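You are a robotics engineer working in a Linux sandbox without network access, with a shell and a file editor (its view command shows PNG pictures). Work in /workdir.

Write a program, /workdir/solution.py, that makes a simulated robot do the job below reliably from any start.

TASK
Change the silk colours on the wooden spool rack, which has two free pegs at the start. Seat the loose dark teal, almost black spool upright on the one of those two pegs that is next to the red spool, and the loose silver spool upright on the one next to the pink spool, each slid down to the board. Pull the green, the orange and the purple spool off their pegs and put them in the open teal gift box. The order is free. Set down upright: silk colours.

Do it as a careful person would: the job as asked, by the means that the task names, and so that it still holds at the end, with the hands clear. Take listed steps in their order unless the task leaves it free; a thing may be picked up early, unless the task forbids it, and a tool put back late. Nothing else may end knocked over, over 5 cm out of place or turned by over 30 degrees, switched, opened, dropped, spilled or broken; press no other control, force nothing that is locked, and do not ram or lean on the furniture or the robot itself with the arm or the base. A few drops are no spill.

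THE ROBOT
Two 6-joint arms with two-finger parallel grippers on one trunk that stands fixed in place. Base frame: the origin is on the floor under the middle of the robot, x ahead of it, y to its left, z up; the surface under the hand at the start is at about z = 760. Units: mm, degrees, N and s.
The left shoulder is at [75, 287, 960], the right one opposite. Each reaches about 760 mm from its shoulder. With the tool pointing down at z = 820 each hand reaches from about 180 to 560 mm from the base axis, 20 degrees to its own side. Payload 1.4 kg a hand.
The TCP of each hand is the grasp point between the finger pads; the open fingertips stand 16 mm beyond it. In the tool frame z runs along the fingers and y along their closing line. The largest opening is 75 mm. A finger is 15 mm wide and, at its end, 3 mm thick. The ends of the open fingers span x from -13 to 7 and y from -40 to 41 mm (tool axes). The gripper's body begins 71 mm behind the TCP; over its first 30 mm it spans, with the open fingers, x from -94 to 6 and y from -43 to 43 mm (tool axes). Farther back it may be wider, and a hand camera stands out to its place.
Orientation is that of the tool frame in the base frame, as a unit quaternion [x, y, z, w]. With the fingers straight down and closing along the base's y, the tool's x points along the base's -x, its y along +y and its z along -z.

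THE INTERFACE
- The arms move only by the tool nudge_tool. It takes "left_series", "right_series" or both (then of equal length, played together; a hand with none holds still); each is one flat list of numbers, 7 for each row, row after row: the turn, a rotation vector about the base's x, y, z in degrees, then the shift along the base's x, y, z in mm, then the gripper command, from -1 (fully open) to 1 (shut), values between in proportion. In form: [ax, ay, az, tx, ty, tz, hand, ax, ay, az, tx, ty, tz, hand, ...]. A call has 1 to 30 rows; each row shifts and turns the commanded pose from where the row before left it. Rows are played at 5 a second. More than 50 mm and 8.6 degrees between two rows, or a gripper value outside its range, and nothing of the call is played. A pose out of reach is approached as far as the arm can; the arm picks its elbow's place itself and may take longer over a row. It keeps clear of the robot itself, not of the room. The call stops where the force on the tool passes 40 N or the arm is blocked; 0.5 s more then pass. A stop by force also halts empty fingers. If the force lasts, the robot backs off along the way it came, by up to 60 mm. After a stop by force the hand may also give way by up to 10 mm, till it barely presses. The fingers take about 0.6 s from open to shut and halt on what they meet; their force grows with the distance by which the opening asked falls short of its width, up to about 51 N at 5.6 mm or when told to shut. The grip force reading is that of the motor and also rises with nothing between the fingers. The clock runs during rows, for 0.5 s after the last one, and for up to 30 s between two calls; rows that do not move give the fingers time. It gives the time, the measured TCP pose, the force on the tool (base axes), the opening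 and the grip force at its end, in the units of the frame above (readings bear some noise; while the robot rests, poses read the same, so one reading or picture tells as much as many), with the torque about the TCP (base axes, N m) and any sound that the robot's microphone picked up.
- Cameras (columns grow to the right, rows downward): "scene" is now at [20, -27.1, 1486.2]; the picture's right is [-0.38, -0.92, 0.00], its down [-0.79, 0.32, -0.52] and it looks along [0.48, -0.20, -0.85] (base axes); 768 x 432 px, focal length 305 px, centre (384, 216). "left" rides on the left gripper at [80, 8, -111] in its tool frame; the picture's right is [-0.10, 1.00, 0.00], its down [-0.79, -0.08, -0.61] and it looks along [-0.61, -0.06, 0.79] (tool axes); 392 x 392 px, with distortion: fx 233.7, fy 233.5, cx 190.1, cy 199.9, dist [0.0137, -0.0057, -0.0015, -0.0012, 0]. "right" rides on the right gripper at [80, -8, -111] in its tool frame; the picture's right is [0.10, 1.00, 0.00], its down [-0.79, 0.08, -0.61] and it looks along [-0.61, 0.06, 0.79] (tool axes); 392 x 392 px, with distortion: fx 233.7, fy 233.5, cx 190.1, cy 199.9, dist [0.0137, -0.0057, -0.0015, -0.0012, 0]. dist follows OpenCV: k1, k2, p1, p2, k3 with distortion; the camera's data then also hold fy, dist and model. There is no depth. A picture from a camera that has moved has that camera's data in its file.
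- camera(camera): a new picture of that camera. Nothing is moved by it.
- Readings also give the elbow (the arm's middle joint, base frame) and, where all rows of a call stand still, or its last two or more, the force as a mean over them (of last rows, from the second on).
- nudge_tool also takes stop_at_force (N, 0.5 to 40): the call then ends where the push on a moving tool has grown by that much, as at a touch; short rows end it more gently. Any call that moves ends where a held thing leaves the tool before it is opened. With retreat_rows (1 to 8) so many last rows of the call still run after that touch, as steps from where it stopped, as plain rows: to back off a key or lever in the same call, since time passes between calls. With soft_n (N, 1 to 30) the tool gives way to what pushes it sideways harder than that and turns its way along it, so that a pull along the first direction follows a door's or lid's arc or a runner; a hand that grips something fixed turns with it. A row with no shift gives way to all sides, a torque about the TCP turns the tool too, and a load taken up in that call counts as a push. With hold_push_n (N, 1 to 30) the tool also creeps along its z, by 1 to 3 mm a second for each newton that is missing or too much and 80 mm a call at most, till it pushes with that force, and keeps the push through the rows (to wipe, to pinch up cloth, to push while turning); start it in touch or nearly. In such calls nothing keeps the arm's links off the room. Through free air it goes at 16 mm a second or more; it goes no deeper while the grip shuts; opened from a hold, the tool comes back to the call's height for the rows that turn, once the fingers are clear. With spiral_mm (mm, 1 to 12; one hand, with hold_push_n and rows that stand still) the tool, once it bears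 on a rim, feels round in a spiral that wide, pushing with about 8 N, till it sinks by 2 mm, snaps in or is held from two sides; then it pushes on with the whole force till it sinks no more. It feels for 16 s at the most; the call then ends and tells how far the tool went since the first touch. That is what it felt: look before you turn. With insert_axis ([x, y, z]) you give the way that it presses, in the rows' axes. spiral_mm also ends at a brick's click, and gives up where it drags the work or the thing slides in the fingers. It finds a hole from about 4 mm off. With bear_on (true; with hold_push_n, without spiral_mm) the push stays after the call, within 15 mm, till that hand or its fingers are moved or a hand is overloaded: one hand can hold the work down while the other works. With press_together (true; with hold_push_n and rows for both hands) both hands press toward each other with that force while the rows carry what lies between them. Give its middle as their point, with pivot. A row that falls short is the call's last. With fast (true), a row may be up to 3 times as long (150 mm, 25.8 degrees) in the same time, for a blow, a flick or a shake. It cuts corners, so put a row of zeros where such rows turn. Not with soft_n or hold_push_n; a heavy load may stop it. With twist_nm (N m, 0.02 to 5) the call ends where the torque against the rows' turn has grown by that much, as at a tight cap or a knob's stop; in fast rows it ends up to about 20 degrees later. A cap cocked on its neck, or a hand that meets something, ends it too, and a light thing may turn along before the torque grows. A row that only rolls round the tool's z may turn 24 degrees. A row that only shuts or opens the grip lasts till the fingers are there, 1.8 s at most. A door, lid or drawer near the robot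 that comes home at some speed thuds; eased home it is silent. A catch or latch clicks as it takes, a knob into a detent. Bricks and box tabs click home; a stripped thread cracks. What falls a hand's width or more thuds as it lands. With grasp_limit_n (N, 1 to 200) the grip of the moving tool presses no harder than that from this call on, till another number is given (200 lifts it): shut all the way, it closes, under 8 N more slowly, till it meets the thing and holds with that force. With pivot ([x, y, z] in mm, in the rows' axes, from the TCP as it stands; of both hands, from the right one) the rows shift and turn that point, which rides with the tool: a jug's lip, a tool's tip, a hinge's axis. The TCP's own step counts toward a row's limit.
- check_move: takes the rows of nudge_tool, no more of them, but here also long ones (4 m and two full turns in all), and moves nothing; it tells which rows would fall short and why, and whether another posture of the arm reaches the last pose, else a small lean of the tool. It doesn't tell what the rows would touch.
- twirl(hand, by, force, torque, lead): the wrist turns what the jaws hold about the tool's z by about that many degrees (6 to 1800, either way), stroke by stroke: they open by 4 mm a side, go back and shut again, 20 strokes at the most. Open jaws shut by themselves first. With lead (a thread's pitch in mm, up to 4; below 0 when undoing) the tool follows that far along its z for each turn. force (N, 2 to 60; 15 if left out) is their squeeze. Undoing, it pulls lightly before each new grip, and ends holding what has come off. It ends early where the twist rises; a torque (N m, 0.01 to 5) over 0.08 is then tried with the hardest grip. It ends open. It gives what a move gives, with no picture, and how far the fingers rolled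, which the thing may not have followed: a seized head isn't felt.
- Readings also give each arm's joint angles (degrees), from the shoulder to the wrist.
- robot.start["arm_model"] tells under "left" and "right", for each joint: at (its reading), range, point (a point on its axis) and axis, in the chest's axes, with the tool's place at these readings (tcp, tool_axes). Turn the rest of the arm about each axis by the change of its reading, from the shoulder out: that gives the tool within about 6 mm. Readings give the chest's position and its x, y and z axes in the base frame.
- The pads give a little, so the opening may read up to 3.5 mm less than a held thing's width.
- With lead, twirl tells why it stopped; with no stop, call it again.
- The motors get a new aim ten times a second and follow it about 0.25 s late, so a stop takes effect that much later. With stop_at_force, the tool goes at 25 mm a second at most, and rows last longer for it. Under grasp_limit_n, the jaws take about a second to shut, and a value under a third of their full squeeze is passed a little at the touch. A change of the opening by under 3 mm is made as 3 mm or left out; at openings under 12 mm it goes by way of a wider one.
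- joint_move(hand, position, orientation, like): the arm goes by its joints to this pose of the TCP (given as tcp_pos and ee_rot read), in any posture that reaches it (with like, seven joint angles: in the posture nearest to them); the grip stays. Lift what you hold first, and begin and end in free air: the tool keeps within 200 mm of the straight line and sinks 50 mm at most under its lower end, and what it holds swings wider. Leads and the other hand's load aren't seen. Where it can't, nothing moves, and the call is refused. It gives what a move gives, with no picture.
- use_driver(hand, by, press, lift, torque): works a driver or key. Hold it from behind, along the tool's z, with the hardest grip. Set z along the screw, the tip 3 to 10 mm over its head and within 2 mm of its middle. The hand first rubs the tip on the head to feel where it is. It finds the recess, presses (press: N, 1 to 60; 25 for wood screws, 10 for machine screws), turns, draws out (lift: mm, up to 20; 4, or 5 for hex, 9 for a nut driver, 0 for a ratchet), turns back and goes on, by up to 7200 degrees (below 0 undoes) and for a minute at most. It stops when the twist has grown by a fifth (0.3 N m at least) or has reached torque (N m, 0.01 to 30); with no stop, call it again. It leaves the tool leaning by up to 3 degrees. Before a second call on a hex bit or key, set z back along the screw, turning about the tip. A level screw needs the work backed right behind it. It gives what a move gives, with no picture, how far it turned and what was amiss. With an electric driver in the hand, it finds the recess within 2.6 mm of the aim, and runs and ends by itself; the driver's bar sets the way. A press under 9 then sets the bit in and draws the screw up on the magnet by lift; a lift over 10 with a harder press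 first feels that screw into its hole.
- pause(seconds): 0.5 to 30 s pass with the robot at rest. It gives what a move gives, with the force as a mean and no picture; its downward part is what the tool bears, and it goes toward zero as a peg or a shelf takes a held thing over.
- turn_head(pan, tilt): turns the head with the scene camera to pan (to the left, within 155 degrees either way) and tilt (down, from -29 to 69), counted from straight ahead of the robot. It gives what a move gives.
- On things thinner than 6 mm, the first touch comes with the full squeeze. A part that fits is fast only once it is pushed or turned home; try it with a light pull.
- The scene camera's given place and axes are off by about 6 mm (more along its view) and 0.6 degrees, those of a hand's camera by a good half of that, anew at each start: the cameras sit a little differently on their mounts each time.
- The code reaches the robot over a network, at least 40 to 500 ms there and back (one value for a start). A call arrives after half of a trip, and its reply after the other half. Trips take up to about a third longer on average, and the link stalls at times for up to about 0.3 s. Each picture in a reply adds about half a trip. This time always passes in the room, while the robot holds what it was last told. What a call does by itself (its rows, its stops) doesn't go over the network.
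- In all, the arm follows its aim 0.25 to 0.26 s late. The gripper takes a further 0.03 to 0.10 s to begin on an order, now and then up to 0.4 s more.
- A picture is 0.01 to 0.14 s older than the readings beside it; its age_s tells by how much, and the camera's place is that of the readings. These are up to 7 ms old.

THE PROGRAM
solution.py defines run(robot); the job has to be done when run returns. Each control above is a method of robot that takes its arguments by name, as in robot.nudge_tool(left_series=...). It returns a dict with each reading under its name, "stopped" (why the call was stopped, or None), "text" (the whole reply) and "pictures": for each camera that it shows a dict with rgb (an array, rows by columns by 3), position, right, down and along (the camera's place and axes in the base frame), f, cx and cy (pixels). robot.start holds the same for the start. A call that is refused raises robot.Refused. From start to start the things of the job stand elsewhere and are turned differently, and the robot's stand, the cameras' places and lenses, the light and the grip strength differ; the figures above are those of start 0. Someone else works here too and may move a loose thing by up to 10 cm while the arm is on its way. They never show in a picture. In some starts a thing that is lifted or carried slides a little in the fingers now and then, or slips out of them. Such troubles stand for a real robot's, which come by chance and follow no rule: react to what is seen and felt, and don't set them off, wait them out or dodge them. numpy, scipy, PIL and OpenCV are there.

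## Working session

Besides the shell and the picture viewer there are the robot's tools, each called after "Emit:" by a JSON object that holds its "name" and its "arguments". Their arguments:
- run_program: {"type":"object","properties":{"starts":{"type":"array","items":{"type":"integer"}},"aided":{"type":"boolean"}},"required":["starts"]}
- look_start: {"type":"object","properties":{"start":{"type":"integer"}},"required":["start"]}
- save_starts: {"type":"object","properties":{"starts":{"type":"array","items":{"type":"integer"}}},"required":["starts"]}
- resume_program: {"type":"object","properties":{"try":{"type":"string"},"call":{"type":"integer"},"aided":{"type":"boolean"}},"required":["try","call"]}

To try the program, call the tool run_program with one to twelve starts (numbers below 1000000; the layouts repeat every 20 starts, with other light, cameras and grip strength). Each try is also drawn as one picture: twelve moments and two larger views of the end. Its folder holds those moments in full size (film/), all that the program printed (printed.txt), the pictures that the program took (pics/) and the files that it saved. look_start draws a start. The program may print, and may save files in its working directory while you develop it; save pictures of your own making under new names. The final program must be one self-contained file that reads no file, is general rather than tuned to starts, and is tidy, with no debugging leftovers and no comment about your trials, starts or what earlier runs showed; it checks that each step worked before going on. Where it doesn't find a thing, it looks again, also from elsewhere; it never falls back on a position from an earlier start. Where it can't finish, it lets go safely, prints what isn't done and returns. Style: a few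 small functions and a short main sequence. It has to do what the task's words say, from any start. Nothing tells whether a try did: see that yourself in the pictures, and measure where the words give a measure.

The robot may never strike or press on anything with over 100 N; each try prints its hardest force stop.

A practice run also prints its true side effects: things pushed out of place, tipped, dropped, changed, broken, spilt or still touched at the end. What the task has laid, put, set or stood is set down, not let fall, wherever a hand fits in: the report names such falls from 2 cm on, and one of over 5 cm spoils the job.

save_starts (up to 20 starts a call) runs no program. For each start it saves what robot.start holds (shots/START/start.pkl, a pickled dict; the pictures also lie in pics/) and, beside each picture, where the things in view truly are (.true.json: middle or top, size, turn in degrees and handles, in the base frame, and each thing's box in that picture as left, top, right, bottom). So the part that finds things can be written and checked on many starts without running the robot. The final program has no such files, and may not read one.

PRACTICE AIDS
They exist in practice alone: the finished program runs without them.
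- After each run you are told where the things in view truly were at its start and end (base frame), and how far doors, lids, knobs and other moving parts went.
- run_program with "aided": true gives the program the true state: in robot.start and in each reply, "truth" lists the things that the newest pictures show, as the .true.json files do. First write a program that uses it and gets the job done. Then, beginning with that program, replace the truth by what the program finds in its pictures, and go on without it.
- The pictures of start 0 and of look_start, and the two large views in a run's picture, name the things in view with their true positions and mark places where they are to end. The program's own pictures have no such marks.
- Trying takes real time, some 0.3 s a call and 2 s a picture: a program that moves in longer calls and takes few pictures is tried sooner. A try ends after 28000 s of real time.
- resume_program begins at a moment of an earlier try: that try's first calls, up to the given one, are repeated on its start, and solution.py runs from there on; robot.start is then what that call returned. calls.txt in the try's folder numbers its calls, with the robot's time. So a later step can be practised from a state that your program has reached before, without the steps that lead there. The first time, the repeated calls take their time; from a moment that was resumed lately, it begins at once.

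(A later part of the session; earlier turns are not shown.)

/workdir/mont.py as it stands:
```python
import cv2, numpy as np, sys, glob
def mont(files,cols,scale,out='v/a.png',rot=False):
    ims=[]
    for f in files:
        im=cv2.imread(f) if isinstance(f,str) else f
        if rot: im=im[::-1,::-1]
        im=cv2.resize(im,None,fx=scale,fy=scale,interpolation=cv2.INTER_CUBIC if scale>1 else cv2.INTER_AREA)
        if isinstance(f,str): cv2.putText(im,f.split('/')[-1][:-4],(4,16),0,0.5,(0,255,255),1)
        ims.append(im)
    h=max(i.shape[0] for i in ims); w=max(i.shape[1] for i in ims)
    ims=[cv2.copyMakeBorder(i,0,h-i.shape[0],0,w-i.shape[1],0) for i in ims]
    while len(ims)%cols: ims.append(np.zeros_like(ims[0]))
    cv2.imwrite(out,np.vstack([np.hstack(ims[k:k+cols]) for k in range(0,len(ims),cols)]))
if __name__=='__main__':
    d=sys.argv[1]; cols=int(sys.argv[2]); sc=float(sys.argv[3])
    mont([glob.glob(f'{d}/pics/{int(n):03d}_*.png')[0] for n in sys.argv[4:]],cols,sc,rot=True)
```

```bash
cd /workdir && cat src/g_task.py src/z_debug.py
```

```text
# The job.

SEATS = {"teal": "red", "silver": "pink"}  # each loose spool and the neighbour of its peg
GIFTS = ("purple", "orange", "green")
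HEAD_POSES = [(0, 56), (18, 52), (-18, 60)]
SEEN = 0.5  # share of an outline that must fit
GRIP = 25  # N
HELD_OFFSET = 1.2  # how far ahead of its place a spool sits in the fingers, per radian of tilt
TIGHT = -2.0  # the least room that the hand makes do with
EASY_REACH, FAR_REACH = 610, 635  # distances of the box from an arm's base


class Bench:
    """The arms and all that is known about the things in front of them."""

    def __init__(self, robot):
        self.robot, self.arms = robot, [Arm(robot, "left"), Arm(robot, "right")]
        self.board = self.box = self.box_home = self.bare = None
        self.pegs, self.spools, self.site_of, self.stale = [], {}, {}, True

    def things(self, but=None):
        """All things, except those that stand where but does."""
        things = [self.board, self.box, *self.pegs, *self.spools.values()]
        return [t for t in things if not but or np.linalg.norm(t.pos - but.pos) > 9]

    def holder(self, name):
        return next((arm for arm in self.arms if arm.held and arm.held_name == name), None)

    def goal(self, name):
        return self.box if name in GIFTS else self.pegs[self.site_of[name]]

    def done(self, name):
        if name in GIFTS:
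            return name in self.spools and self.spools[name] in self.box.contents
        return name in self.spools and np.linalg.norm(self.spools[name].pos - self.goal(name).pos) < 7

    # Looking

    def survey(self):
        """Free the hands and find everything anew with the head camera, from other head poses if need be."""
        for arm in self.arms:
            if arm.opening < 15:
                arm.held = None
            if arm.grip == 1 and not arm.held:
                arm.set_opening(arm.opening + 12)
            arm.park()
        for pan, tilt in HEAD_POSES:
            self.robot.turn_head(pan=pan, tilt=tilt)
            picture = self.robot.camera(camera="scene")["pictures"]["scene"]
            view = View(picture).place(*camera_pose(picture), np.zeros((6, 6)))
            try:
                self.survey_rack(view)
                self.survey_table(view)
            except Trouble as trouble:
                print("Looking again, since", trouble)
                continue
            self.stale = False
            if all(name in self.spools or self.holder(name) for name in (*SEATS, *GIFTS)):
                return
        if self.stale:
            raise Trouble("the rack and the box were not found")

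    def survey_rack(self, view):
        board = find_block(view, Board)
        align(board, self.board or board, 2)
        if not self.board or np.abs(board.cloud() - self.board.cloud()).max() > 8:
            self.board, self.pegs = Board(board.pos, board.rot), [Peg(pos) for pos in board.world(SITES)]
            for arm in self.arms:
                arm.forget()
        spools = spools_on(self.board)
        view.place(view.pos, view.rot, np.diag([6, 6, 8, 0.01, 0.01, 0.01]) ** 2)
        fits = view.match([self.board] + spools)
        view.cov[:] = 0
        view.rgb *= np.float32(LIT_WOOD / np.percentile(sample(view.rgb, view.project(self.board.cloud()[1::2])), 75, axis=0))
        colours = np.array([thread_colour(view, spool) for spool in spools])
        ground = np.minimum(unlike(colours, COLOURS["wood"], 1), unlike(colours, table_colour(view, self.board), 0))
        emptiness = 1.1 - np.array([fits.get(spool, 0) for spool in spools]) - ground.clip(0, 0.7)
        self.site_of = self.site_of or name_sites(colours, emptiness)
        names = {site: name for name, site in self.site_of.items()}
        racked = {names.get(k, k): spool for k, spool in enumerate(spools) if emptiness[k] < 0 and not self.holder(names.get(k))}
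        self.spools = racked | {name: self.spools[name] for name in GIFTS if self.done(name)}

    def survey_table(self, view):
        box = find_block(view, Box)
        self.box = self.box or box
        align(box, self.box, 4)
        self.box.move_to(box.pos, box.rot)
        self.box.cov = np.diag([4, 4, 0, 0, 0, 0.03, 0]) ** 2
        for thing in (self.board, box, *self.spools.values()):
            view.cover(thing.cloud(), 1)
        for name in (*SEATS, *GIFTS):
            if name not in self.spools and not self.holder(name) and (spool := find_spool(view, name, self.board.pos)):
                spool.cov = np.diag([3, 3, 0, 0, 0, 0, 0.6]) ** 2
                self.spools[name] = spool
        self.bare = free_table(view, self.board, box)

    def check(self, arm, target=None):
        """Look with the hand camera and make sure that the things, above all the target, are where they should be."""
        fits = arm.look(self.things())
        if np.median(list(fits.values()) or 1) < SEEN:
            arm.forget()
            raise Trouble("the hand camera shows something else than expected")
        if fits.get(target, 1) < SEEN - 0.1:
            raise Trouble(f"the {type(target).__name__.lower()} is not where it should be")

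    def call_in(self, arm):
        """Park the other arm, and let this one take its bearings from the rack as it comes in."""
        for other in self.arms:
            if other is not arm:
                other.park()
        if arm.parked or not arm.oriented:
            heading, reach = arm.bearing(self.board.pos), min(arm.distance(self.board.pos) - 105, 540)
            arm.move(np.r_[arm.points[0, :2], 0] + ring(reach, 950, heading)[0], leaning(heading, np.radians(30)))
            self.check(arm)

    # Handling

    def approach(self, arm, aim, target, heights, last_tries=3):
        """Come down on the pose aim(), which follows the estimates, lining up above each of these heights."""
        pos, rot = aim()
        arm.rise()
        arm.settle(np.r_[pos[:2], TRAVEL], rot, within=4)
        for stage, height in enumerate(heights):
            for _ in range(3 if stage < 2 else 1):
                self.check(arm, target)
                pos, rot = aim()
                miss = np.linalg.norm((pos - arm.pose()[0])[:2])
                arm.settle(np.r_[pos[:2], arm.pose()[0][2]], rot, within=1.2)
                if miss < 3:
                    break
            arm.glide(pos + height * UP, rot, 14)
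            arm.settle(pos + height * UP, rot, within=1.2, tries=3 if height else last_tries)

    def take(self, arm, name, grasp, heading):
        spool = self.spools[name]
        self.call_in(arm)
        arm.set_opening(2 * spool.radius + TAKE_PLAY)
        self.approach(arm, lambda: tool_pose(grasp, spool.pos, heading), spool, (25 + SPOOL_HEIGHT / 2, 25, 0))
        self.check(arm, spool)
        arm.set_opening(0, grasp_limit_n=GRIP)
        if abs(arm.opening - 2 * spool.radius) > 5:
            raise Trouble(f"the fingers missed the {name} spool")
        pos, rot = arm.pose()
        foot = spool.pos + ring(HELD_OFFSET * np.arccos(-rot[2, 2]), 0, heading)[0]
        held = Spool((foot - pos) @ rot * [1, 0, 1], rot.T @ turn(heading * UP))
        held.radius, arm.held, arm.held_name = spool.radius, held, name
        del self.spools[name]
        arm.glide(pos + 55 * UP, rot, 11)
        arm.rise()

    def put(self, arm, base, foot, heading):
        """Stand the held spool on foot, which belongs to base: a peg, the box or, for the table, the board."""
        name, spot = arm.held_name, base.local(foot)
        heights = {Peg: (72, 56, 25, 0), Box: (80, 45, 18, 0), Board: (40, 12, 0)}[type(base)]
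        self.approach(arm, lambda: tool_pose(arm.held, base.world(spot) - UP, heading), self.box if base is self.box else None, heights, 1)
        pos, rot = arm.pose()
        spool = Spool(np.r_[(pos + rot @ arm.held.pos)[:2], foot[2]], doubt=[2, 2, 0, 0, 0, 0, 0.2])
        spool.radius, arm.held, self.spools[name] = arm.held.radius, None, spool
        arm.set_opening(2 * spool.radius + RELEASE_PLAY)
        self.box.contents += [spool] * (base is self.box)
        arm.glide(pos + 33 * UP, rot, 11)
        arm.rise()
        self.check(arm, spool)

    def slide_box(self, arm, shift):
        """Pinch a wall of the box, slide it over the table and see where it got to."""
        self.call_in(arm)
        space, grip, facing = best_pinch(self.box, arm, shift, self.things())
        if space < TIGHT:
            raise Trouble("the box cannot be held")
        arm.set_opening(PINCH_OPENING)
        self.approach(arm, lambda: (self.box.world(grip), self.box.rot @ facing), self.box, (48, 24, 0))
        arm.set_opening(0, grasp_limit_n=GRIP)
        if not WALL / 4 < arm.opening < 2 * WALL:
            raise Trouble("the fingers missed the wall of the box")
        pos, rot = arm.pose()
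        for share in [*np.linspace(0, 1, int(np.linalg.norm(shift) / 15) + 2)[1:], 1]:
            arm.move(pos + share * shift, rot, speed=4)
        arm.set_opening(PINCH_OPENING - 10)
        arm.glide(pos + shift + 33 * UP, rot, 11)
        self.survey()

    def let_go(self, arm):
        """Stand whatever is still held on the table, if need be by touch, and take the hand away."""
        if arm.held:
            with suppress(Trouble):
                self.call_in(arm)
            pos, rot = tool_pose(arm.held, *best_spot(arm, arm.held, self.table_spots(), TAKE_PLAY, self.things())[1:])
            arm.rise()
            arm.move(np.r_[pos[:2], TRAVEL], rot)
            with suppress(Trouble):
                arm.glide(pos - 3 * UP, rot, 14)
            arm.held = None
        if arm.grip == 1:
            arm.set_opening(arm.opening + 12)
        arm.park()

    # Deciding

    def spot_for(self, name, arm, grasp, things):
        """Room, foot and heading for the spool at its goal."""
        if name in GIFTS:
            return best_spot_in(self.box, arm, grasp, things, len(GIFTS) - len(self.box.contents) - 1)
        peg = self.goal(name)
        return best_spot(arm, grasp, peg.pos[None], RELEASE_PLAY + 6, [t for t in things if t is not peg])

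    def table_spots(self):
        """Free places near the rack at which a spool can change hands."""
        feet = self.board.world(grid(np.arange(-150, 151, 30), [-130, -110, 110, 130], [0]))
        return feet[(read_map(self.bare, feet) > 30) & (np.min([t.gap(feet + 10 * UP) for t in self.things()], 0) > 45)]

    def pick_up(self, name):
        """Take the spool so that it can go to its goal, or else give the table spots at which to grasp it anew."""
        if name not in self.spools:
            raise Trouble(f"the {name} spool is not to be seen")
        spool, things = self.spools[name], self.things(but=self.spools[name])
        grasps = {(arm, tilt): grasp_at(tilt, 10 if name in GIFTS else 18, spool.radius) for arm in self.arms for tilt in TILTS}
        takes = {way: best_spot(way[0], grasp, spool.pos[None], TAKE_PLAY, things) for way, grasp in grasps.items()}
        puts = {way: self.spot_for(name, way[0], grasp, things)[0] for way, grasp in grasps.items()}
        onward, relay = easiest(puts), None
        if puts[onward] < TIGHT:
            raise Trouble(f"there is no room for the {name} spool")
        rooms = {way: min(takes[way][0] - 1, puts[way]) for way in grasps}
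        if max(rooms.values()) < min(1, puts[onward] - 1):
            relay = self.table_spots()
            relay = relay[rate_spots(onward[0], grasps[onward], relay, TAKE_PLAY, things)[1].max(0) > 5]
            rooms = {way: min(takes[way][0], best_spot(way[0], grasp, relay, TAKE_PLAY, things)[0]) for way, grasp in grasps.items()}
        way = easiest(rooms)
        if rooms[way] < TIGHT:
            raise Trouble(f"the {name} spool is out of reach")
        self.take(way[0], name, grasps[way], takes[way][2])
        return relay

    def deliver(self, name):
        """Bring the spool to its goal, by way of the table if no one grasp serves both ends."""
        for _ in range(3):
            if self.done(name):
                return
            for arm in self.arms:
                if not arm.oriented:
                    self.call_in(arm)
            if name in GIFTS and not self.holder(name):
                self.fetch_box()
            relay = None if self.holder(name) else self.pick_up(name)
            arm = self.holder(name)
            self.call_in(arm)
            space, *place = self.spot_for(name, arm, arm.held, self.things())
            if relay is None and space > TIGHT:
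                self.put(arm, self.goal(name), *place)
            else:
                feet = self.table_spots() if relay is None else relay
                self.put(arm, self.board, *best_spot(arm, arm.held, feet, TAKE_PLAY, self.things())[1:])
        if not self.done(name):
            raise Trouble(f"the {name} spool did not get to its place")

    def fetch_box(self):
        """Slide a far box over the bare table, by as little as will do, to where an arm can stand spools in it."""
        arm = min(self.arms, key=lambda a: a.distance(self.box.pos))
        if arm.distance(self.box.pos) < FAR_REACH:
            return
        shifts = grid(*[np.arange(-180, 181, 8)] * 2, [0])
        shifts = shifts[arm.distance(self.box.pos + shifts) < arm.distance(self.box.pos) - 15]
        costs = np.linalg.norm(shifts, axis=1) + 4 * np.maximum(arm.distance(self.box.pos + shifts), EASY_REACH)
        others = [t for t in self.things() if t not in (self.box, *self.box.contents)]
        gaps = [min(t.gap(self.box.cloud()).min() - 1, 12) for t in others]
        for shift in shifts[costs.argsort()]:
            swept = np.vstack([self.box.cloud() + share * shift for share in (0.2, 0.4, 0.7, 1)])
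            if read_map(self.bare, swept).min() > 0 and all(t.gap(swept).min() > gap for t, gap in zip(others, gaps)):
                self.box_home = self.box.pos if self.box_home is None else self.box_home
                return self.slide_box(arm, shift)

    def box_astray(self):
        return self.box_home is not None and bool(np.linalg.norm(self.box_home - self.box.pos) > 35)

    def return_box(self):
        """Slide the box back to about where it stood."""
        if self.box_astray():
            way = self.box_home - self.box.pos
            self.slide_box(min(self.arms, key=lambda a: a.distance(self.box.pos)), way - 18 * unit(way))
        if self.box_astray():
            raise Trouble("the box did not get back to its place")


def easiest(rooms):
    """Of the ways (arm, tilt) with room enough, the one whose camera looks down best."""
    return max(rooms, key=lambda way: min(rooms[way], 6) - 3 * abs(way[1] - 0.25))


def name_sites(colours, emptiness):
    """The sites of the spools that the task names, and the free sites that the loose ones go to."""
    names, free = [*SEATS.values(), *GIFTS], np.flatnonzero(emptiness > 0)
    cost = np.array([unlike(colours, COLOURS[name]) for name in names])
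    rows, sites = linear_sum_assignment(cost)
    if len(free) != len(SEATS) or cost[rows, sites].max() > 0.6:
        raise Trouble("the spools on the rack are not clear")
    site_of = dict(zip(names, sites))
    apart = [np.linalg.norm(SITES[free] - SITES[site_of[neighbour]], axis=1) for neighbour in SEATS.values()]
    return site_of | dict(zip(SEATS, free[linear_sum_assignment(apart)[1]]))


def persist(bench, step, *arguments):
    """Do a step, looking at everything anew after each trouble."""
    for _ in range(4):
        try:
            if bench.stale:
                bench.survey()
            return step(*arguments)
        except (Trouble, bench.robot.Refused) as trouble:
            print("Starting afresh, since", trouble)
            bench.stale = True


def run(robot):
    bench, names = Bench(robot), (*SEATS, *GIFTS)
    for _ in range(3):
        for name in names:
            persist(bench, bench.deliver, name)
            if arm := bench.holder(name):
                persist(bench, bench.let_go, arm)
        persist(bench, bench.survey)
        if all(map(bench.done, names)):
            break
    persist(bench, bench.return_box)
    for arm in bench.arms:
        persist(bench, bench.let_go, arm)
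    undone = [f"the {name} spool" for name in names if not bench.done(name)] + ["putting the box back"] * bench.box_astray()
    print("Not done: " + ", ".join(undone) if undone else "All five spools are in their places.")


# ---- debug wrapper
import pickle, traceback, time
np.set_printoptions(precision=1, suppress=True, linewidth=220)
_OUT = open('out.txt', 'w'); _LOG = []; _S = dict(n=0, clock=0, truth=None, bench=None, seen={})
def _log(*a): print(f"[{_S['n']}]", *a, file=_OUT, flush=True)
class _Robot:
    def __init__(s, r): s.r, s.start, s.Refused = r, r.start, r.Refused
    def __getattr__(s, name):
        def call(**kw):
            rep = getattr(s.r, name)(**kw); _S['n'] += 1
            if 'clock' in rep: _S['clock'] = rep['clock']; _S['rep'] = rep
            if name == 'camera':
                _S['pic'] = rep['pictures'][kw['camera']]; _S['truth'] = rep.get('truth')
                if kw['camera'] == 'scene': pickle.dump(_S['pic'], open(f"scene{_S['n']}.pkl", 'wb'))
                for t in rep.get('truth') or []:
                    if 'silk' in t['name'] or t['name'] in ('gift box', 'spool rack'): _S['seen'].setdefault(t['name'], set())
            extra = [l for l in rep['text'].split('\n') if not l.startswith(('left_', 'right_', 'clock', 'chest', 'head')) and 'joints allow' not in l] if name == 'nudge_tool' else []
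            if rep.get('stopped') or extra: _log('  REPLY', rep.get('stopped'), extra)
            return rep
        return call
def _wrap(cls, name, before=None, after=None):
    f = getattr(cls, name)
    def g(self, *a, **k):
        c = before(self, *a, **k) if before else None
        r = f(self, *a, **k)
        if after: after(self, r, c, *a, **k)
        return r
    setattr(cls, name, g)
def _nm(t):
    b = _S['bench']
    for n, s in b.spools.items():
        if s is t: return str(n)[:3]
    return 'HELD' if any(a.held is t for a in b.arms) else type(t).__name__[:3]
_match = View.match
def _m(self, things, search=False):
    r = _match(self, things, search); _S['view'] = self
    _S.setdefault('dots', []).append(self.outlines(things)[2])
    return r
View.match = _m
def _plain(t): return None if t is None else (type(t).__name__, _nm(t), {k: np.copy(v) for k, v in vars(t).items() if k != 'contents'})
def _state(arm, things):
    return dict(side=arm.side, joints=arm.joints, opening=arm.opening, error=arm.error.copy(), cov=arm.cov.copy(), mount=arm.mount, oriented=arm.oriented, held=_plain(arm.held), held_name=arm.held_name, things=[_plain(t) for t in things])
def _look0(arm, things):
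    _S['dots'] = []
    return arm.pose()[0], _state(arm, things)
def _look1(arm, fits, c, things):
    v = _S['view']; im = cv2.resize(v.rgb[..., ::-1].astype(np.uint8), None, fx=2, fy=2, interpolation=cv2.INTER_CUBIC)
    for d in _S['dots']:
        for u in d: cv2.circle(im, tuple(((u + .5) * 2 - .5).round().astype(int).tolist()), 1, (0, 255, 255), -1)
    cv2.imwrite(f"look{_S['n']:03d}.jpg", im[::-1, ::-1])
    _LOG.append(dict(n=_S['n'], before=c[1], after=_state(arm, things), truth=_S['truth'], pic={k: x for k, x in _S['pic'].items() if k != 'rgb'}))
    h = f"held {arm.held.pos} {np.degrees(np.arctan2(-arm.held.rot[0,2],-arm.held.rot[2,2])):.1f} op {arm.opening}" if arm.held else ''
    _log('  look', arm.side[0], arm.pose()[0], 'd', arm.pose()[0] - c[0], ' '.join(f"{_nm(t)}{int(f*9.99)}" for t, f in fits.items() if not _nm(t).isdigit()), h)
_wrap(Arm, 'look', _look0, _look1)
_wrap(Arm, 'set_opening', None, lambda a, r, c, o, **k: _log('  opening', round(o, 1), '->', a.opening, 'force', _S['rep'][a.side + '_grasp_force'], a.pose()[0]))
_wrap(Arm, 'move', None, lambda a, r, c, p, rot, **k: print(f"[{_S['n']}]", a.side[0], p, a.pose()[0] - p, round(np.degrees(np.linalg.norm(turn_between(a.pose()[1], rot))), 1), np.array(_S['rep'][a.side + '_contact_force']), a.opening, file=_MOV, flush=True))
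_PLAY = []
_wrap(Arm, 'play', lambda a, c, **k: (a.command, a.joints), lambda a, r, c, cmds, **k: _PLAY.append((_S['n'], a.side, c[0], c[1], np.array(cmds), a.joints, _S['rep'][a.side + '_contact_force'])))
_MOV = open('moves.txt', 'w')
_wrap(Bench, '__init__', None, lambda b, r, c, *a: _S.update(bench=b))
_wrap(Bench, 'survey', None, lambda b, r, c: _log('SURVEY board', b.board.pos, 'box', b.box.pos, {n: s.pos[:2].round().tolist() for n, s in b.spools.items() if n in (*SEATS, *GIFTS)}, len(b.spools), {k: int(v) for k, v in b.site_of.items()}))
_wrap(Bench, 'take', lambda b, arm, name, grasp, heading: _log('TAKE', arm.side, name, round(np.degrees(np.arccos(-grasp.rot[2,2]))), round(np.degrees(heading)), b.spools[name].pos, 't', _S['clock']))
_wrap(Bench, 'put', lambda b, arm, base, foot, heading: _log('PUT', type(base).__name__, foot, base.local(foot), round(np.degrees(heading)), 't', _S['clock']))
_wrap(Bench, 'slide_box', lambda b, arm, shift: _log('SLIDE', shift))
_wrap(Bench, 'spot_for', None, lambda b, r, c, name, arm, grasp, things: grasp is arm.held and _log('  room', round(float(r[0]), 1)))
_print = print
def print(*a, **k):
    _print(*a, **k)
    if not k: _log('SAY', *a)
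_run = run
def run(robot):
    t = time.process_time()
    try: _run(_Robot(robot))
    except Exception:
        tb = traceback.format_exc(); _log('\n'.join(l for l in tb.split('\n') if l.startswith('  File') and not l.endswith(' g') or not l.startswith(' '))); print('CRASH', tb[-100:])
    pickle.dump(({k: v for k, v in robot.start.items()}, _LOG, _PLAY), open('log.pkl', 'wb'))
    _log('END clock', _S['clock'], 'cpu', time.process_time() - t)
```

```bash
cd /workdir && ls runs | tail -30; cat st.py t37.py lk.py t30.py; ls runs/012_start65 | head -30
```

```text
009_start21
009_start23
009_start27
009_start29
009_start32
009_start36
010_start21
010_start32
011_start40
011_start42
011_start43
011_start44
011_start47
011_start49
011_start50
011_start52
011_start57
011_start59
012_start61
012_start65
012_start66
012_start68
012_start71
012_start72
012_start73
012_start74
012_start75
012_start76
012_start78
012_start79
import sys,glob,re
for pat in sys.argv[1:]:
  for d in sorted(glob.glob(f'runs/{pat}')):
    print('==',d)
    for l in open(d+'/out.txt'):
        if re.search('TAKE|PUT|SLIDE|SAY|END|File|Error',l): print(re.sub(r' +',' ',l.strip().replace('Starting afresh, since ',''))[:120])
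# estimates against truth in the box frame:  t37.py RUN from to
exec(open('dev.py').read())
import sys
st,LOG,PLAY=load_run(sys.argv[1])
for L in LOG:
    if not int(sys.argv[2])<=L['n']<=int(sys.argv[3]): continue
    a,W=restore(st,L,'after'); X=W[1]; x=[t for t in L['truth'] if t['name']=='gift box']
    if not x: continue
    T=Box(np.r_[x[0]['centre'][:2],760],turn(np.radians(x[0]['yaw'])*UP)); align(T,X,4); pos,rot=a.pose()
    est=[(t.name,X.local(t.pos)[:2].round(1)) for t in W[2:] if type(t) is Spool and np.abs(X.local(t.pos)[:2]).max()<50]
    if a.held: est.append(('H',X.local(pos+rot@a.held.world(28.5*UP)).round(1)))
    print(L['n'],'hd',round(np.degrees(np.arctan2(*(rot[:,2]@X.rot)[1::-1]))),*[f'{n}{p}' for n,p in est],'TRUE',*[T.local(np.array(t['centre'])).round(1) for t in L['truth'] if 'silk' in t['name'] and np.abs(T.local(np.array(t['centre']))[:2]).max()<55],x[0]['centre'][:2])
import sys,glob
from mont import mont
d=sys.argv[1]; d=glob.glob(f'runs/{d}*')[0] if not d.startswith('runs') else d
mont([f'{d}/look{int(n):03d}.jpg' for n in sys.argv[4:]],int(sys.argv[2]),float(sys.argv[3]))
# single-look replay from the recorded state:  t30.py RUN n...
exec(open('dev.py').read())
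import sys
st,LOG,_=load_run(sys.argv[1]); ims=[]; _m=View.match; last={}
def m(v,W,search=False):
    r=_m(v,W,search); last['v']=v; return r
View.match=m
for n in sys.argv[2:]:
    k=[k for k,L in enumerate(LOG) if L['n']==int(n)][0]; L=LOG[k]; a,W=restore(st,L)
    a.last_look=[P for P in LOG[:k] if P['before']['side']==a.side][-1]['before']['joints']; p=a.pose()[0]; f=a.look(W)
    print(n,'d',a.pose()[0]-p,{getattr(t,'name','H'):round(float(v),1) for t,v in f.items()}); im=overlay(last['v'],W); cv2.putText(im,n,(5,30),0,1,(0,255,255),2); ims.append(cv2.resize(im,None,fx=.55,fy=.55,interpolation=cv2.INTER_AREA))
while len(ims)%3: ims.append(0*ims[0])
cv2.imwrite('v/a.png',np.vstack([np.hstack(ims[k:k+3]) for k in range(0,len(ims),3)]))
calls.txt
film
film.png
log.pkl
look007.jpg
look010.jpg
look013.jpg
look015.jpg
look021.jpg
look024.jpg
look027.jpg
look037.jpg
look039.jpg
look044.jpg
look050.jpg
look054.jpg
look063.jpg
look066.jpg
look075.jpg
look079.jpg
look085.jpg
look095.jpg
look098.jpg
look101.jpg
look103.jpg
look108.jpg
look117.jpg
look121.jpg
look124.jpg
look128.jpg
```

```bash
cd /workdir && python3 st.py 012_start65; python3 t37.py 012_start65 270 330; awk -F'[][]' '$2>=275 && $2<=300' runs/012_start65/moves.txt; python3 st.py 012_start78;  python3 t37.py 012_start78 265 320; awk -F'[][]' '$2>=270 && $2<=292' runs/012_start78/moves.txt
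```

```text
== runs/012_start65
[10] TAKE right teal 25 34 [487.2 -13.4 760. ] t 34.4
[35] PUT Peg [510.5 -74.9 774. ] [0. 0. 0.] 27 t 70.4
[63] TAKE right silver 13 34 [390.2 -79. 760. ] t 102.1
[93] PUT Peg [ 442.4 -142.6 774. ] [0. 0. 0.] 22 t 141.3
[117] TAKE left purple 49 -44 [ 520.9 -152.9 774. ] t 169.1
[146] PUT Box [593.6 142.6 763. ] [25. 5. 3.] 41 t 235.5
[184] TAKE left orange 49 -40 [ 552. -119.7 774. ] t 283.4
[218] PUT Box [573.8 118.4 763. ] [-5. -0. 3.] 41 t 348.5
[245] TAKE left green 49 -36 [589.4 -86.1 774. ] t 384.6
[281] PUT Box [586.6 88.8 763. ] [-15. -30. 3.] -67 t 448.3
[298] SAY the left hand's way down is blocked
[305] PUT Box [586.2 91.4 763. ] [-20. -30. 3.] -66 t 493.1
[342] SAY All five spools are in their places.
[342] END clock 542.6 cpu 106.63644622
273 hd -78 pur[23.9  4.7] ora[-5.1 -0.8] TRUE [22.4  5.4 31. ] [-6.3 -1.  31. ] [563.0, 116.0]
283 hd -108 pur[23.9  4.7] ora[-5.5 -0.7] H[-17.3 -32.4 136.1] TRUE [22.4  5.4 31. ] [-16.7 -32.  137. ] [-6.3 -1.  31. ] [563.0, 116.0]
285 hd -109 pur[23.9  4.7] ora[-5.6 -0.7] H[-14.9 -29.9 133.7] TRUE [22.4  5.4 31. ] [-15.5 -29.1 135. ] [-6.3 -1.  31. ] [563.0, 116.0]
291 hd -109 pur[23.1  4.7] ora[-5.4 -0.2] H[-14.6 -29.5 109.6] TRUE [22.4  5.4 31. ] [-14.8 -28.4 111. ] [-6.3 -1.  31. ] [563.0, 116.0]
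297 hd -109 pur[23.4  4.7] ora[-4.9  0. ] H[-14.7 -29.   73.9] TRUE [22.4  5.4 31. ] [-14.1 -27.6  75. ] [-6.3 -1.  32. ] [563.0, 116.0]
305 hd -88 pur[23.4  4.7] ora[-4.9  0. ] H[-256.1  -26.   165.7] TRUE [23.8  5.5 31. ] [-5.   0.4 31. ] [563.0, 115.0]
307 hd -109 pur[23.4  4.7] ora[-5.3 -0.2] H[-17.3 -28.6 133.4] TRUE [23.8  5.5 31. ] [-17.  -27.8 135. ] [-5.   0.4 31. ] [563.0, 115.0]
310 hd -109 pur[23.4  4.7] ora[-5.3 -0.3] H[-17.8 -28.5 133.3] TRUE [23.8  5.5 31. ] [-17.  -27.8 134. ] [-5.   0.4 31. ] [563.0, 115.0]
316 hd -109 pur[23.1  4.8] ora[-5.3  0.2] H[-20.3 -31.1 109.3] TRUE [23.8  5.5 31. ] [-19.7 -29.4 110. ] [-5.   0.4 31. ] [563.0, 115.0]
325 hd -109 pur[23.3  4.8] ora[-5.   0.7] H[-21.6 -28.2  73.7] TRUE [23.8  5.5 31. ] [-21.3 -26.6  74. ] [-5.   0.4 31. ] [563.0, 115.0]
330 hd -109 pur[23.3  4.8] ora[-5.   0.7] H[-20.5 -29.4  46.4] TRUE [23.8  5.5 31. ] [-18.4 -27.9  47. ] [-5.   0.4 31. ] [563.0, 115.0]
[275] l [586.5 -82.6 832.4] [ 0.5 -0.   0.1] 0.2 [-0.8 -0.7 -1.4] 26.7
[276] l [586.5 -82.6 841.5] [-0.1  0.5 -2.4] 0.6 [ 0.2  0.5 -2.3] 26.7
[277] l [586.5 -82.6 850.7] [-2.2  1.4  1.2] 0.7 [ 6.3 -5.2 -2.1] 26.7
[278] l [586.5 -82.6 859.9] [0.5 0.7 1.9] 0.3 [ 0.3  0.8 -2.2] 26.7
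[279] l [586.5 -82.6 869. ] [ 1.  -0.6  3.5] 0.3 [-0.2  0.5 -2.3] 26.7
[280] l [586.5 -82.6 878.2] [ 0.9 -0.6  3.3] 0.4 [ 2.2 -2.  -1.2] 26.7
[281] l [587.4 -83.2 915. ] [ 0.2 -0.3 -0.6] 0.3 [ 2.1 -2.1 -1.8] 26.7
[282] l [584.7  94.1 915. ] [ 1.4  1.1 -0.2] 0.6 [-6.3  1.2 -1.1] 26.7
[284] l [587.6  96.5 916.5] [ 0.2  0.1 -2.3] 0.5 [-4.5  0.5 -0.4] 26.7
[286] l [587.4  96.5 902.6] [ 1.4 -1.4  5.6] 0.6 [-0.2  0.3  1.2] 26.7
[287] l [587.4  96.5 890.9] [-1.8  1.  -8.2] 0.8 [-1.6  1.1  1.3] 26.7
[288] l [587.4  96.5 890.9] [ 3.  -0.7  0.8] 0.1 [ 0.   0.7 -1.6] 26.7
[289] l [587.4  96.5 890.9] [ 2.4 -1.1  1.2] 0.3 [ 6.3 -1.4 -0.6] 26.7
[290] l [587.4  96.5 890.9] [-0.5  1.1 -0.4] 0.3 [ 7.7 -2.4  0. ] 26.7
[292] l [587.2  96.5 878.7] [-1.5  0.2 -4.2] 0.8 [-0.1  0.3  2. ] 26.7
[293] l [587.2  96.5 867.3] [-1.6  1.  -7. ] 0.6 [0.7 0.  1.9] 26.7
[294] l [587.2  96.5 855.9] [-0.5  0.3 -3.1] 0.3 [-7.4 -0.1  1.7] 26.7
[295] l [587.2  96.5 855.9] [ 0.1  0.1 -2.5] 0.2 [ 1.3  0.4 -0.9] 26.7
[296] l [587.2  96.5 855.9] [-0.6  0.8 -2.4] 0.4 [ 1.7 -1.3 -1.7] 26.7
[298] l [587.2  96.3 841.6] [ 4.3 -1.1 11.3] 1.2 [ 1.  -0.8  5.2] 26.7
[299] l [591.4  95.2 915. ] [ 0.6  0.3 -5.2] 0.6 [-0.1 -0.1 -2.9] 26.5
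[300] l [ 200.  430. 1000.] [ 1.3  0.1 -1.8] 0.8 [-1.3 -0.8 -1.3] 26.5
== runs/012_start78
[10] TAKE left teal 41 -20 [540. 126. 760.] t 37.6
[45] PUT Peg [550. -12.9 774. ] [0. 0. 0.] -45 t 104.6
[67] TAKE right silver 17 34 [385.1 -78.2 760. ] t 139.6
[100] PUT Peg [482.2 -80.8 774. ] [0. 0. 0.] 27 t 202.7
[128] TAKE left purple 49 -38 [560.7 -91. 774. ] t 244.1
[163] PUT Box [641.3 176.6 763. ] [-20. -25. 3.] -34 t 324.6
[190] TAKE left orange 49 -34 [591.4 -57.6 774. ] t 367.9
[218] PUT Box [636.4 216.4 763. ] [ 20. -15. 3.] 14 t 427.6
[249] TAKE left green 53 -30 [629.6 -23.6 774. ] t 476.7
[274] PUT Box [619.1 192.4 763. ] [-5. -0. 3.] 2 t 531.1
[290] SAY the left hand's way down is blocked
[297] PUT Box [619.4 200.4 763. ] [-5. -0. 3.] 2 t 581.3
[326] SAY All five spools are in their places.
[326] END clock 632.6 cpu 89.244979497
266 hd -115 pur[-19.1 -23.5] ora[ 21.1 -17.1] TRUE [-19.1 -22.8  31. ] [ 20.6 -17.3  31. ] [635.0, 199.0]
276 hd -84 pur[-18.9 -23.4] ora[ 21.1 -17.2] H[-10.   -0.1 136.3] TRUE [-19.1 -22.8  31. ] [-10.1   1.1 137. ] [ 20.6 -17.3  31. ] [635.0, 199.0]
278 hd -83 pur[-18.9 -23.5] ora[ 21.  -17.3] H[ -6.6  -0.5 136.4] TRUE [-19.1 -22.8  31. ] [ -6.1   0.5 137. ] [ 20.6 -17.3  31. ] [635.0, 199.0]
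283 hd -83 pur[-18.9 -23.2] ora[ 21.2 -17.1] H[ -4.4   1.5 110.4] TRUE [-19.1 -22.8  31. ] [ -4.1   0.6 111. ] [ 20.6 -17.3  31. ] [635.0, 199.0]
289 hd -83 pur[-19.1 -23. ] ora[ 21.3 -17.4] H[-4.2  0.3 75.7] TRUE [-19.1 -22.8  31. ] [-4.  -0.3 76. ] [ 20.6 -17.3  31. ] [635.0, 199.0]
297 hd -122 pur[-19.1 -23. ] ora[ 21.3 -17.4] H[-239.4  151.8  162.2] TRUE [-19.  -23.7  31. ] [ 20.6 -17.3  31. ] [635.0, 199.0]
299 hd -83 pur[-18.8 -23.8] ora[ 21.1 -17.2] H[ -4.9   1.1 131.7] TRUE [-19.  -23.7  31. ] [ -5.2   1.6 133. ] [ 20.6 -17.3  31. ] [635.0, 199.0]
302 hd -83 pur[-18.9 -23.6] ora[ 21.2 -17. ] H[ -3.5   0.7 109.9] TRUE [-19.  -23.7  31. ] [ -3.   -0.3 110. ] [ 20.6 -17.3  31. ] [635.0, 199.0]
309 hd -83 pur[-19.1 -23.5] ora[ 21.3 -17.3] H[-3.8  0.5 74.7] TRUE [-19.  -23.7  31. ] [-4.  -0.3 75. ] [ 20.6 -17.3  31. ] [635.0, 199.0]
313 hd -83 pur[-19.1 -23.5] ora[ 21.3 -17.3] H[-3.5  1.  47.7] TRUE [-19.  -23.7  31. ] [-4.  -0.3 48. ] [ 20.6 -17.3  31. ] [635.0, 199.0]
[270] l [623.  -20.1 852.9] [-0.5  1.5  0.1] 0.4 [ 3.  -1.7 -2.7] 26.5
[271] l [623.  -20.1 862. ] [-1.1 -1.   2.6] 0.3 [ 0.   1.5 -2.2] 26.5
[272] l [623.  -20.1 871.2] [0.  0.8 2.6] 0.1 [-3.3  3.2 -2.5] 26.5
[273] l [623.  -20.1 880.4] [-1.5  0.  -4.9] 0.5 [-0.2  0.8 -2.3] 26.5
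[274] l [621.5 -20.  915. ] [ 0.8 -0.5  1.6] 0.2 [ 0.3  1.3 -2.4] 26.5
[275] l [611.3 192.  915. ] [-1.5 -1.4  2.4] 0.2 [ 5.8 -1.6  0.1] 26.5
[277] l [610.7 192.3 919.1] [ 0.3 -0.9 -0.1] 0.4 [ 4.4 -2.3 -1.2] 26.5
[279] l [610.6 192.6 919.2] [0.8 0.7 0.2] 0.3 [ 4.  -1.6 -0.8] 26.5
[280] l [610.6 192.6 906.4] [-0.3 -0.6 -2.2] 0.3 [-1.  -0.1  1.9] 26.5
[281] l [610.6 192.6 893.3] [-1.5  0.2 -2.3] 0.6 [-1.6  0.   1. ] 26.5
[282] l [610.6 192.6 893.3] [ 0.2  0.  -0.4] 0.2 [ 2.3 -1.5  0.2] 26.5
[284] l [611.8 192.4 893.2] [-1.3  0.3 -1.9] 0.4 [-5.1  0.9 -0.3] 26.5
[285] l [611.8 192.4 893.2] [ 0.8 -0.2  1.1] 0.2 [ 0.2 -0.6  0.9] 26.5
[286] l [611.8 192.4 882.3] [-0.5 -0.5 -0.5] 0.5 [ 0.7 -1.6  2. ] 26.5
[287] l [611.8 192.4 870.3] [-0.7  0.1 -2.3] 0.1 [-0.5  0.1  0.9] 26.5
[288] l [611.8 192.4 858.3] [-0.2 -0.6 -0.7] 0.1 [-0.5 -0.1  2.6] 26.5
[290] l [611.7 191.9 844.9] [ 7.5 -2.4 13.2] 2.3 [-0.9  1.4  4.1] 26.5
[291] l [619.2 189.6 915. ] [-1.4  0.8 -4.2] 0.7 [ 0.8  0.2 -1.7] 26.5
[292] l [ 200.  430. 1000.] [ 0.4 -1.7 -1.2] 0.8 [-0.7 -2.1 -1.5] 26.2
```

```bash
cd /workdir && cat dev.py; cat mock.py
```

```text
import pickle,time,glob,copy,json,os
exec(open('final.py').read())
from mont import mont
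import kin
np.set_printoptions(precision=2,suppress=True,linewidth=200)
def thing(p):
    if p is None: return None
    t=object.__new__(globals()[p[0]]); t.__dict__.update({k:(float(v) if v.ndim==0 else v.copy()) for k,v in p[2].items()}); t.name=p[1]; t.contents=[]; return t
class Rb:
    def __init__(s,st): s.start=st
    def camera(s,camera): return dict(pictures={camera:s.pic})
def load_run(d):
    d=glob.glob(f'runs/{d}')[0]; st,LOG,PLAY=pickle.load(open(d+'/log.pkl','rb'))
    files=sorted([f for f in glob.glob(d+'/pics/*.png') if 'scene' not in f and not os.path.basename(f).startswith('000')],key=lambda f:int(os.path.basename(f).split('_')[0]))
    cams=[int(l.split()[0]) for l in open(d+'/calls.txt') if 'camera' in l]; allf=sorted([f for f in glob.glob(d+'/pics/*.png') if not os.path.basename(f).startswith('000')],key=lambda f:int(os.path.basename(f).split('_')[0]))
    byn=dict(zip(cams,allf))
    for L in LOG: L['file']=byn.get(L['n']); assert L['file'] is None or L['before']['side'] in L['file']
    LOG=[L for L in LOG if L['file']]
    return st,LOG,PLAY
def picture(L): return dict(L['pic'],rgb=cv2.imread(L['file'])[...,::-1].copy())
def restore(st,L,key='before'):
    s=L[key]; rb=Rb(st); rb.pic=picture(L); a=Arm(rb,s['side'])
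    for k in('joints','opening','error','cov','mount','oriented','held_name'): setattr(a,k,copy.deepcopy(s[k]))
    a.held=thing(s['held']); return a,[thing(p) for p in s['things']]
def hand_view(a,L):
    view=View(picture(L)).place(*a.mount)
    for cloud in (*Fingers(a.opening).clouds(), grid([-80, 8], [-70, 70], [-71, -95])): view.cover(cloud)
    if a.held: view.cover(a.held.cloud(),6)
    pos,rot=a.pose(); return view.place(pos+rot@a.mount[0],rot@a.mount[1],np.diag([4,4,4,.02,.02,.02])**2)
def overlay(view,things,k=2):
    im=cv2.resize(view.rgb[...,::-1].astype(np.uint8),None,fx=k,fy=k,interpolation=cv2.INTER_CUBIC)
    for u in view.outlines(things)[2]: cv2.circle(im,tuple(((u+.5)*k-.5).round().astype(int).tolist()),1,(0,255,255),-1)
    return im[::-1,::-1].copy()
# kinematic mock: ideal arm, no vision; tests the planner on all layouts
exec(open('dev.py').read())
import sys,io,contextlib
def trial(i,seed):
    rng=np.random.default_rng(seed); st=kin.load(i); st['pictures']['scene']; th=kin.truth(i); log=[]
    class R(Rb):
        class Refused(Exception): pass
    def play(a,cmds,**k):
        pos,rot,_=a.forward(np.vstack([a.command,cmds])); assert np.linalg.norm(np.diff(pos,axis=0),axis=1).max()<50 and np.degrees(np.linalg.norm(turn_between(rot[:-1],rot[1:]),axis=1)).max()<8.6
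        a.joints=a.command=cmds[-1]; a.opening=(1-a.grip)*37.5 if a.grip<1 else 26 if not getattr(a,'pinch',0) else 1
    def look(a,W):
        a.error[:3]=a.bias+rng.normal(0,1.5,3); a.oriented=True; return {}
    Arm.play,Arm.look,Arm.slack=play,look,np.zeros(6)
    def survey(b):
        for a in b.arms: a.park(); a.bias=getattr(a,'bias',rng.normal(0,3,3))
        b.stale=False
        if b.board: return
        r=[t for t in th if t['name']=='spool rack'][0]; off=np.r_[rng.normal(0,8,2),0]; P=lambda t:np.r_[t['centre'][:2],760]+off
        b.board=Board(P(r),turn(np.radians(r['yaw'])*UP)); b.pegs=[Peg(p) for p in b.board.world(SITES)]
        x=[t for t in th if t['name']=='gift box'][0]; b.box=Box(P(x),turn(np.radians(x['yaw'])*UP))
        b.site_of=dict(red=0,teal=1,silver=3,pink=4,green=6,orange=7,purple=8); nm={v:k for k,v in b.site_of.items()}
        b.spools={nm.get(k,k):Spool(p.pos) for k,p in enumerate(b.pegs) if k not in(1,3)}
        for s in b.spools.values(): s.radius=13.5
        for a in b.arms: a.bias+=off
        for n in SEATS:
            t=[t for t in th if t['name']=='spare silk spool' and t['size'][0]==(25 if n=='teal' else 26)][0]; b.spools[n]=Spool(P(t))
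        b.bare=np.float32((b.board.local(grid(*AREA,[760]))[:,1]+205).clip(0)).reshape(len(AREA[0]),-1)
    Bench.survey=survey
    def take(b,a,n,g,h):
        p,r=tool_pose(g,b.spools[n].pos,h); c=b.board.local(p+r@a.mount[0]); rm=room(a,p[None],r[None],a.cloud(2*g.radius+TAKE_PLAY),b.things(b.spools[n]))[0]
        log.append(f"{n[:2]}:{a.side[0].upper()}{np.degrees(np.arccos(-g.rot[2,2])):.0f}({rm:.0f})"+("BACK" if c[1]>50 and c[2]<75 else "")); return _take(b,a,n,g,h)
    def put(b,a,base,f,h):
        log[-1]+=f">{type(base).__name__[:3]}"+(f"({b.spot_for(a.held_name,a,a.held,b.things())[0]:.1f})" if base is not b.board else str(base.local(f)[:2].round().astype(int))); return _put(b,a,base,f,h)
    def slide(b,a,s):
        sp,g,f=best_pinch(b.box,a,s,b.things()); log.append(f"SL{s[:2].round().astype(int)}r{sp:.1f}t{np.degrees(np.arccos(-f[2,2])):.0f}"); a.pinch=1; r=_slide(b,a,s); a.pinch=0; b.box.move_to(b.box.pos+s,b.box.rot); return r
    Bench.take,Bench.put,Bench.slide_box=take,put,slide
    out=io.StringIO(); t=time.process_time()
    with contextlib.redirect_stdout(out): run(R(st))
    print(i,' '.join(log),'|',out.getvalue().replace('Starting afresh, since ','').replace('All five spools are in their places.','OK').replace('\n','; ')[:300],round(time.process_time()-t),flush=True)
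_take,_put,_slide=Bench.take,Bench.put,Bench.slide_box
for i in sys.argv[1:]: trial(int(i)%20,int(i))
```

```bash
cd /workdir && for r in runs/012_* runs/011_*; do echo $r $(grep -E "TAKE|room" $r/out.txt | awk '/TAKE/{printf "%s:%s%s ", substr($4,1,2), substr($3,1,1), $5} /room/{printf "(%s) ", $3}'); done
```

```text
runs/012_start61 te:l29 (7.3) si:r13 (6.6) pu:l37 (6.6) or:l37 (5.3) gr:l41 (2.4)
runs/012_start65 te:r25 (9.2) si:r13 (6.4) pu:l49 (2.9) or:l49 (1.7) gr:l49 (1.9) (1.9)
runs/012_start66 te:r25 (7.8) si:r17 (7.9) pu:l53 (4.2) or:l53 (2.9) gr:l53 (4.2)
runs/012_start68 te:l25 (6.7) si:r17 (7.4) pu:l49 (4.2) or:l37 (2.0) gr:l41 (3.2)
runs/012_start71 te:r21 (5.6) si:r17 (7.1) pu:l49 (3.3) or:l45 (2.5) gr:r49 (1.9)
runs/012_start72 te:l49 (8.2) si:r21 (5.6) pu:r37 (-99.0) pu:l45 (2.2) or:r49 (-99.0) or:l45 (1.3) gr:l61 (-2.9) gr:l41 (2.3) (1.1)
runs/012_start73 te:r33 (8.3) si:r17 (7.4) pu:l49 (4.1) or:l49 (2.7) gr:l53 (1.9)
runs/012_start74 te:l29 (7.6) si:r17 (5.7) pu:l45 (3.0) or:l45 (2.1) gr:l41 (4.3)
runs/012_start75 te:l25 (7.6) si:r13 (6.9) pu:l49 (3.7) or:l45 (1.4) (1.3) gr:l41 (2.6)
runs/012_start76 te:r33 (9.6) si:r13 si:r13 (6.4) pu:l53 (2.0) or:l49 (3.2) gr:l53 (1.9)
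runs/012_start78 te:l41 (6.7) si:r17 (5.7) pu:l49 (2.6) or:l49 (3.0) gr:l53 (0.3) (0.2)
runs/012_start79 te:r25 (6.7) si:r17 (7.6) pu:l49 (3.1) or:l53 (1.6) gr:l53 (3.4)
runs/011_start40 te:r21 (5.5) si:r17 (7.4) pu:l49 (3.4) or:l45 (2.1) gr:l45 (2.7)
runs/011_start42 te:r25 (10.0) si:r13 (7.0) pu:l49 (3.2) or:l53 (1.3) gr:l49 (1.9) (1.3)
runs/011_start43 te:l41 (7.7) si:r21 (5.5) pu:l49 (3.1) or:l49 (2.3) gr:l53 (1.5) (0.9)
runs/011_start44 te:l41 (7.3) si:r17 (6.0) pu:l49 (2.8) or:l49 (2.6) gr:l53 (0.2)
runs/011_start47 te:r37 (7.6) si:r21 (7.9) pu:r29 (-99.0) pu:l45 (3.1) or:r37 (-99.0) or:l45 (2.6) gr:r49 (-15.2) gr:l37 (3.9)
runs/011_start49 te:l49 (7.2) si:r21 (5.5) pu:r37 (-99.0) pu:l49 (2.7) or:r49 (-99.0) or:l45 (0.1) gr:r57 (-99.0) gr:l45 (-0.8)
runs/011_start50 te:r37 (9.1) si:r17 (7.8) pu:r25 (-99.0) pu:l49 (3.2) or:r33 (-99.0) or:l49 (3.1) gr:r45 (-99.0) gr:l41 (3.1)
runs/011_start52 te:l49 (8.2) si:r21 (5.3) pu:l57 (1.2) or:r49 (-99.0) or:l49 (3.1) gr:l61 (-4.9) gr:l45 (3.6)
runs/011_start57 te:r37 (8.6) si:r13 (6.3) pu:l49 (2.8) or:l53 (1.4) gr:l53 (1.3)
runs/011_start59 te:r25 (6.3) si:r17 (7.9) pu:l49 (3.1) (-99.0) pu:l49 (3.9) or:l49 (2.7) gr:l53 (1.3)
```

```bash
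cd /workdir && awk -F'[][]' '$2>=505 && $2<=545' runs/012_start72/out.txt | cut -c1-230;  awk -F'[][]' '$2>=510 && $2<=527' runs/012_start72/moves.txt; python3 t37.py 012_start72 505 545; python3 lk.py 012_start72 3 0.55 $(ls runs/012_start72 | grep look | sed 's/look//;s/.jpg//' | awk '$1>=508 && $1<=526')
```

```text
[506]   look l [584.7  46.3 837.8] d [-0.  -0.1  2. ] Boa9 Box7 tea9 red9 pur9 ora9 gre8 
[511]   look l [584.9  47.  811.9] d [ 0.2  1.6 -0.3] Boa9 Box8 tea9 red9 gre9 
[512]   opening 0 -> 27.7 force 21.0 [586.   46.3 812.6]
[519]   room 2.3
[519] PUT Box [655.1  95.6 763. ] [-20.  10.   3.] -54 t 853.1
[521]   look l [637.8 100.3 887.8] d [-12.9   0.  -21. ] HELD9 Boa8 Box9 Peg9 sil8 tea9 red9 pur9 ora7 held [31.5 -0.  42.8] 40.9 op 27.7
[525]   look l [659.8 102.3 895.6] d [7.8 4.  6.2] HELD9 Boa0 Box3 Peg7 tea4 red4 pur4 ora2 held [31.4 -0.  42.7] 40.9 op 27.7
[525] SAY Starting afresh, since the hand camera shows something else than expected
[528] SURVEY board [ 580.3 -118.3  760. ] box [675.5 112.9 760. ] {'silver': [537.0, -115.0], 'teal': [610.0, -42.0], 'purple': [695.0, 93.0], 'orange': [687.0, 128.0]} 11 {'red': 11, 'pink': 7, 'purple': 3, 'orange': 4, 'green': 
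[531]   look l [491.1 -14.  936.7] d [ 10.6  24.1 -12.6] HELD7 Boa9 Box8 Peg9 pin8 sil8 tea9 red9 pur9 held [32.  -0.  43.3] 40.9 op 26.0
[531]   room 1.1
[531] PUT Box [652.8 105.4 763. ] [-15.  15.   3.] -41 t 882.1
[533]   look l [649.   98.  909.3] d [ -0.2 -10.5  -4.2] HELD8 Boa6 Box9 Peg9 Peg9 Peg9 tea9 red9 pur9 ora7 held [32.  -0.  43.3] 40.9 op 26.0
[536]   look l [651.2 106.3 907.5] d [ 1.1 -0.8 -1.3] HELD8 Boa5 Box9 Peg9 Peg9 Peg9 tea9 red9 pur9 ora7 held [32.  -0.  43.3] 40.9 op 26.0
[543]   look l [649.9 107.2 893.8] d [ 1.1 -0.7  0.3] HELD8 Boa5 Box9 Peg8 Peg9 tea9 red9 pur9 ora7 held [32.  -0.  43.3] 40.9 op 26.0
[510] l [584.9  45.8 811.5] [-0.2 -0.4  0.7] 0.2 [-4.5  1.8 -0.2] 42.8
[513] l [586.   46.3 821.8] [-2.   1.2 -4.6] 0.9 [-0.1 -0.7 -2.2] 27.7
[514] l [586.   46.3 830.9] [-0.8  0.5  0.1] 0.4 [ 1.  -0.5 -2.7] 27.7
[515] l [586.   46.3 840.1] [-1.2  0.3  0.4] 0.3 [ 5.  -1.8 -1. ] 27.7
[516] l [586.   46.3 849.3] [-0.1  1.4 -0.8] 0.3 [ 0.7 -1.2 -2.6] 27.7
[517] l [586.   46.3 858.4] [-0.7 -0.1 -0.7] 0.3 [-1.4  1.4 -2.2] 27.7
[518] l [586.   46.3 867.6] [0.3 1.4 0.7] 0.3 [ 0.1 -0.3 -3.2] 27.7
[519] l [586.3  47.7 915. ] [-0.1  0.2  2.4] 0.1 [ 5.3 -3.  -1.2] 27.7
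[520] l [652.5  98.9 915. ] [-1.8  1.3 -6.2] 1.0 [-12.5   3.8  -2.9] 27.7
[522] l [652.5  99.3 887.8] [-2.1 -0.1 -4.7] 1.2 [11.2 -3.4  0.9] 27.7
[523] l [652.5  99.3 887.8] [0.9 0.2 3.1] 0.7 [ 9.3 -2.8  1.2] 27.7
[524] l [652.5  99.3 887.8] [-0.5 -1.1  1.6] 0.3 [-9.4  1.9 -2.1] 27.7
[526] l [ 200.  430. 1000.] [ 1.  -0.5 -1.3] 0.8 [-1.5 -3.  -2.2] 26.6
506 hd -77 pur[ -4.6 -27.4] ora[20.5  0. ] TRUE [ -4.4 -28.   31. ] [19.4  1.5 31. ] [664.0, 103.0]
511 hd -76 pur[ -4.6 -27.4] ora[20.5  0. ] TRUE [ -4.4 -28.   31. ] [19.4  1.5 31. ] [664.0, 103.0]
521 hd -106 pur[ -4.2 -27.6] ora[19.5  0.6] H[-29.2  23.6 103.2] TRUE [ -4.4 -28.   31. ] [-29.5  23.7 105. ] [19.4  1.5 31. ] [664.0, 103.0]
525 hd -102 pur[ -3.8 -27.7] ora[19.4  0.5] H[-12.1   7.8 111.4] TRUE [ -4.4 -28.   31. ] [-15.5   1.6 125. ] [19.4  1.5 31. ] [664.0, 103.0]
531 hd -86 pur[ -4.3 -27.6] ora[19.6  0.9] H[-210.4   65.1  151.5] TRUE [ -4.4 -28.   31. ] [19.4  1.5 31. ] [664.0, 103.0]
533 hd -93 pur[ -4.2 -28. ] ora[19.3  1.3] H[-22.8   9.5 124. ] TRUE [ -4.4 -28.   31. ] [-23.8  10.3 125. ] [19.4  1.5 31. ] [664.0, 103.0]
536 hd -92 pur[ -4.2 -28.1] ora[19.4  1.3] H[-14.6  12.4 122.2] TRUE [ -4.4 -28.   31. ] [-14.9  13.7 123. ] [19.4  1.5 31. ] [664.0, 103.0]
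543 hd -92 pur[ -4.2 -28.1] ora[19.3  1.3] H[-14.2  14.  108.6] TRUE [ -4.4 -28.   31. ] [-14.8  15.1 110. ] [19.4  1.5 31. ] [664.0, 103.0]
```

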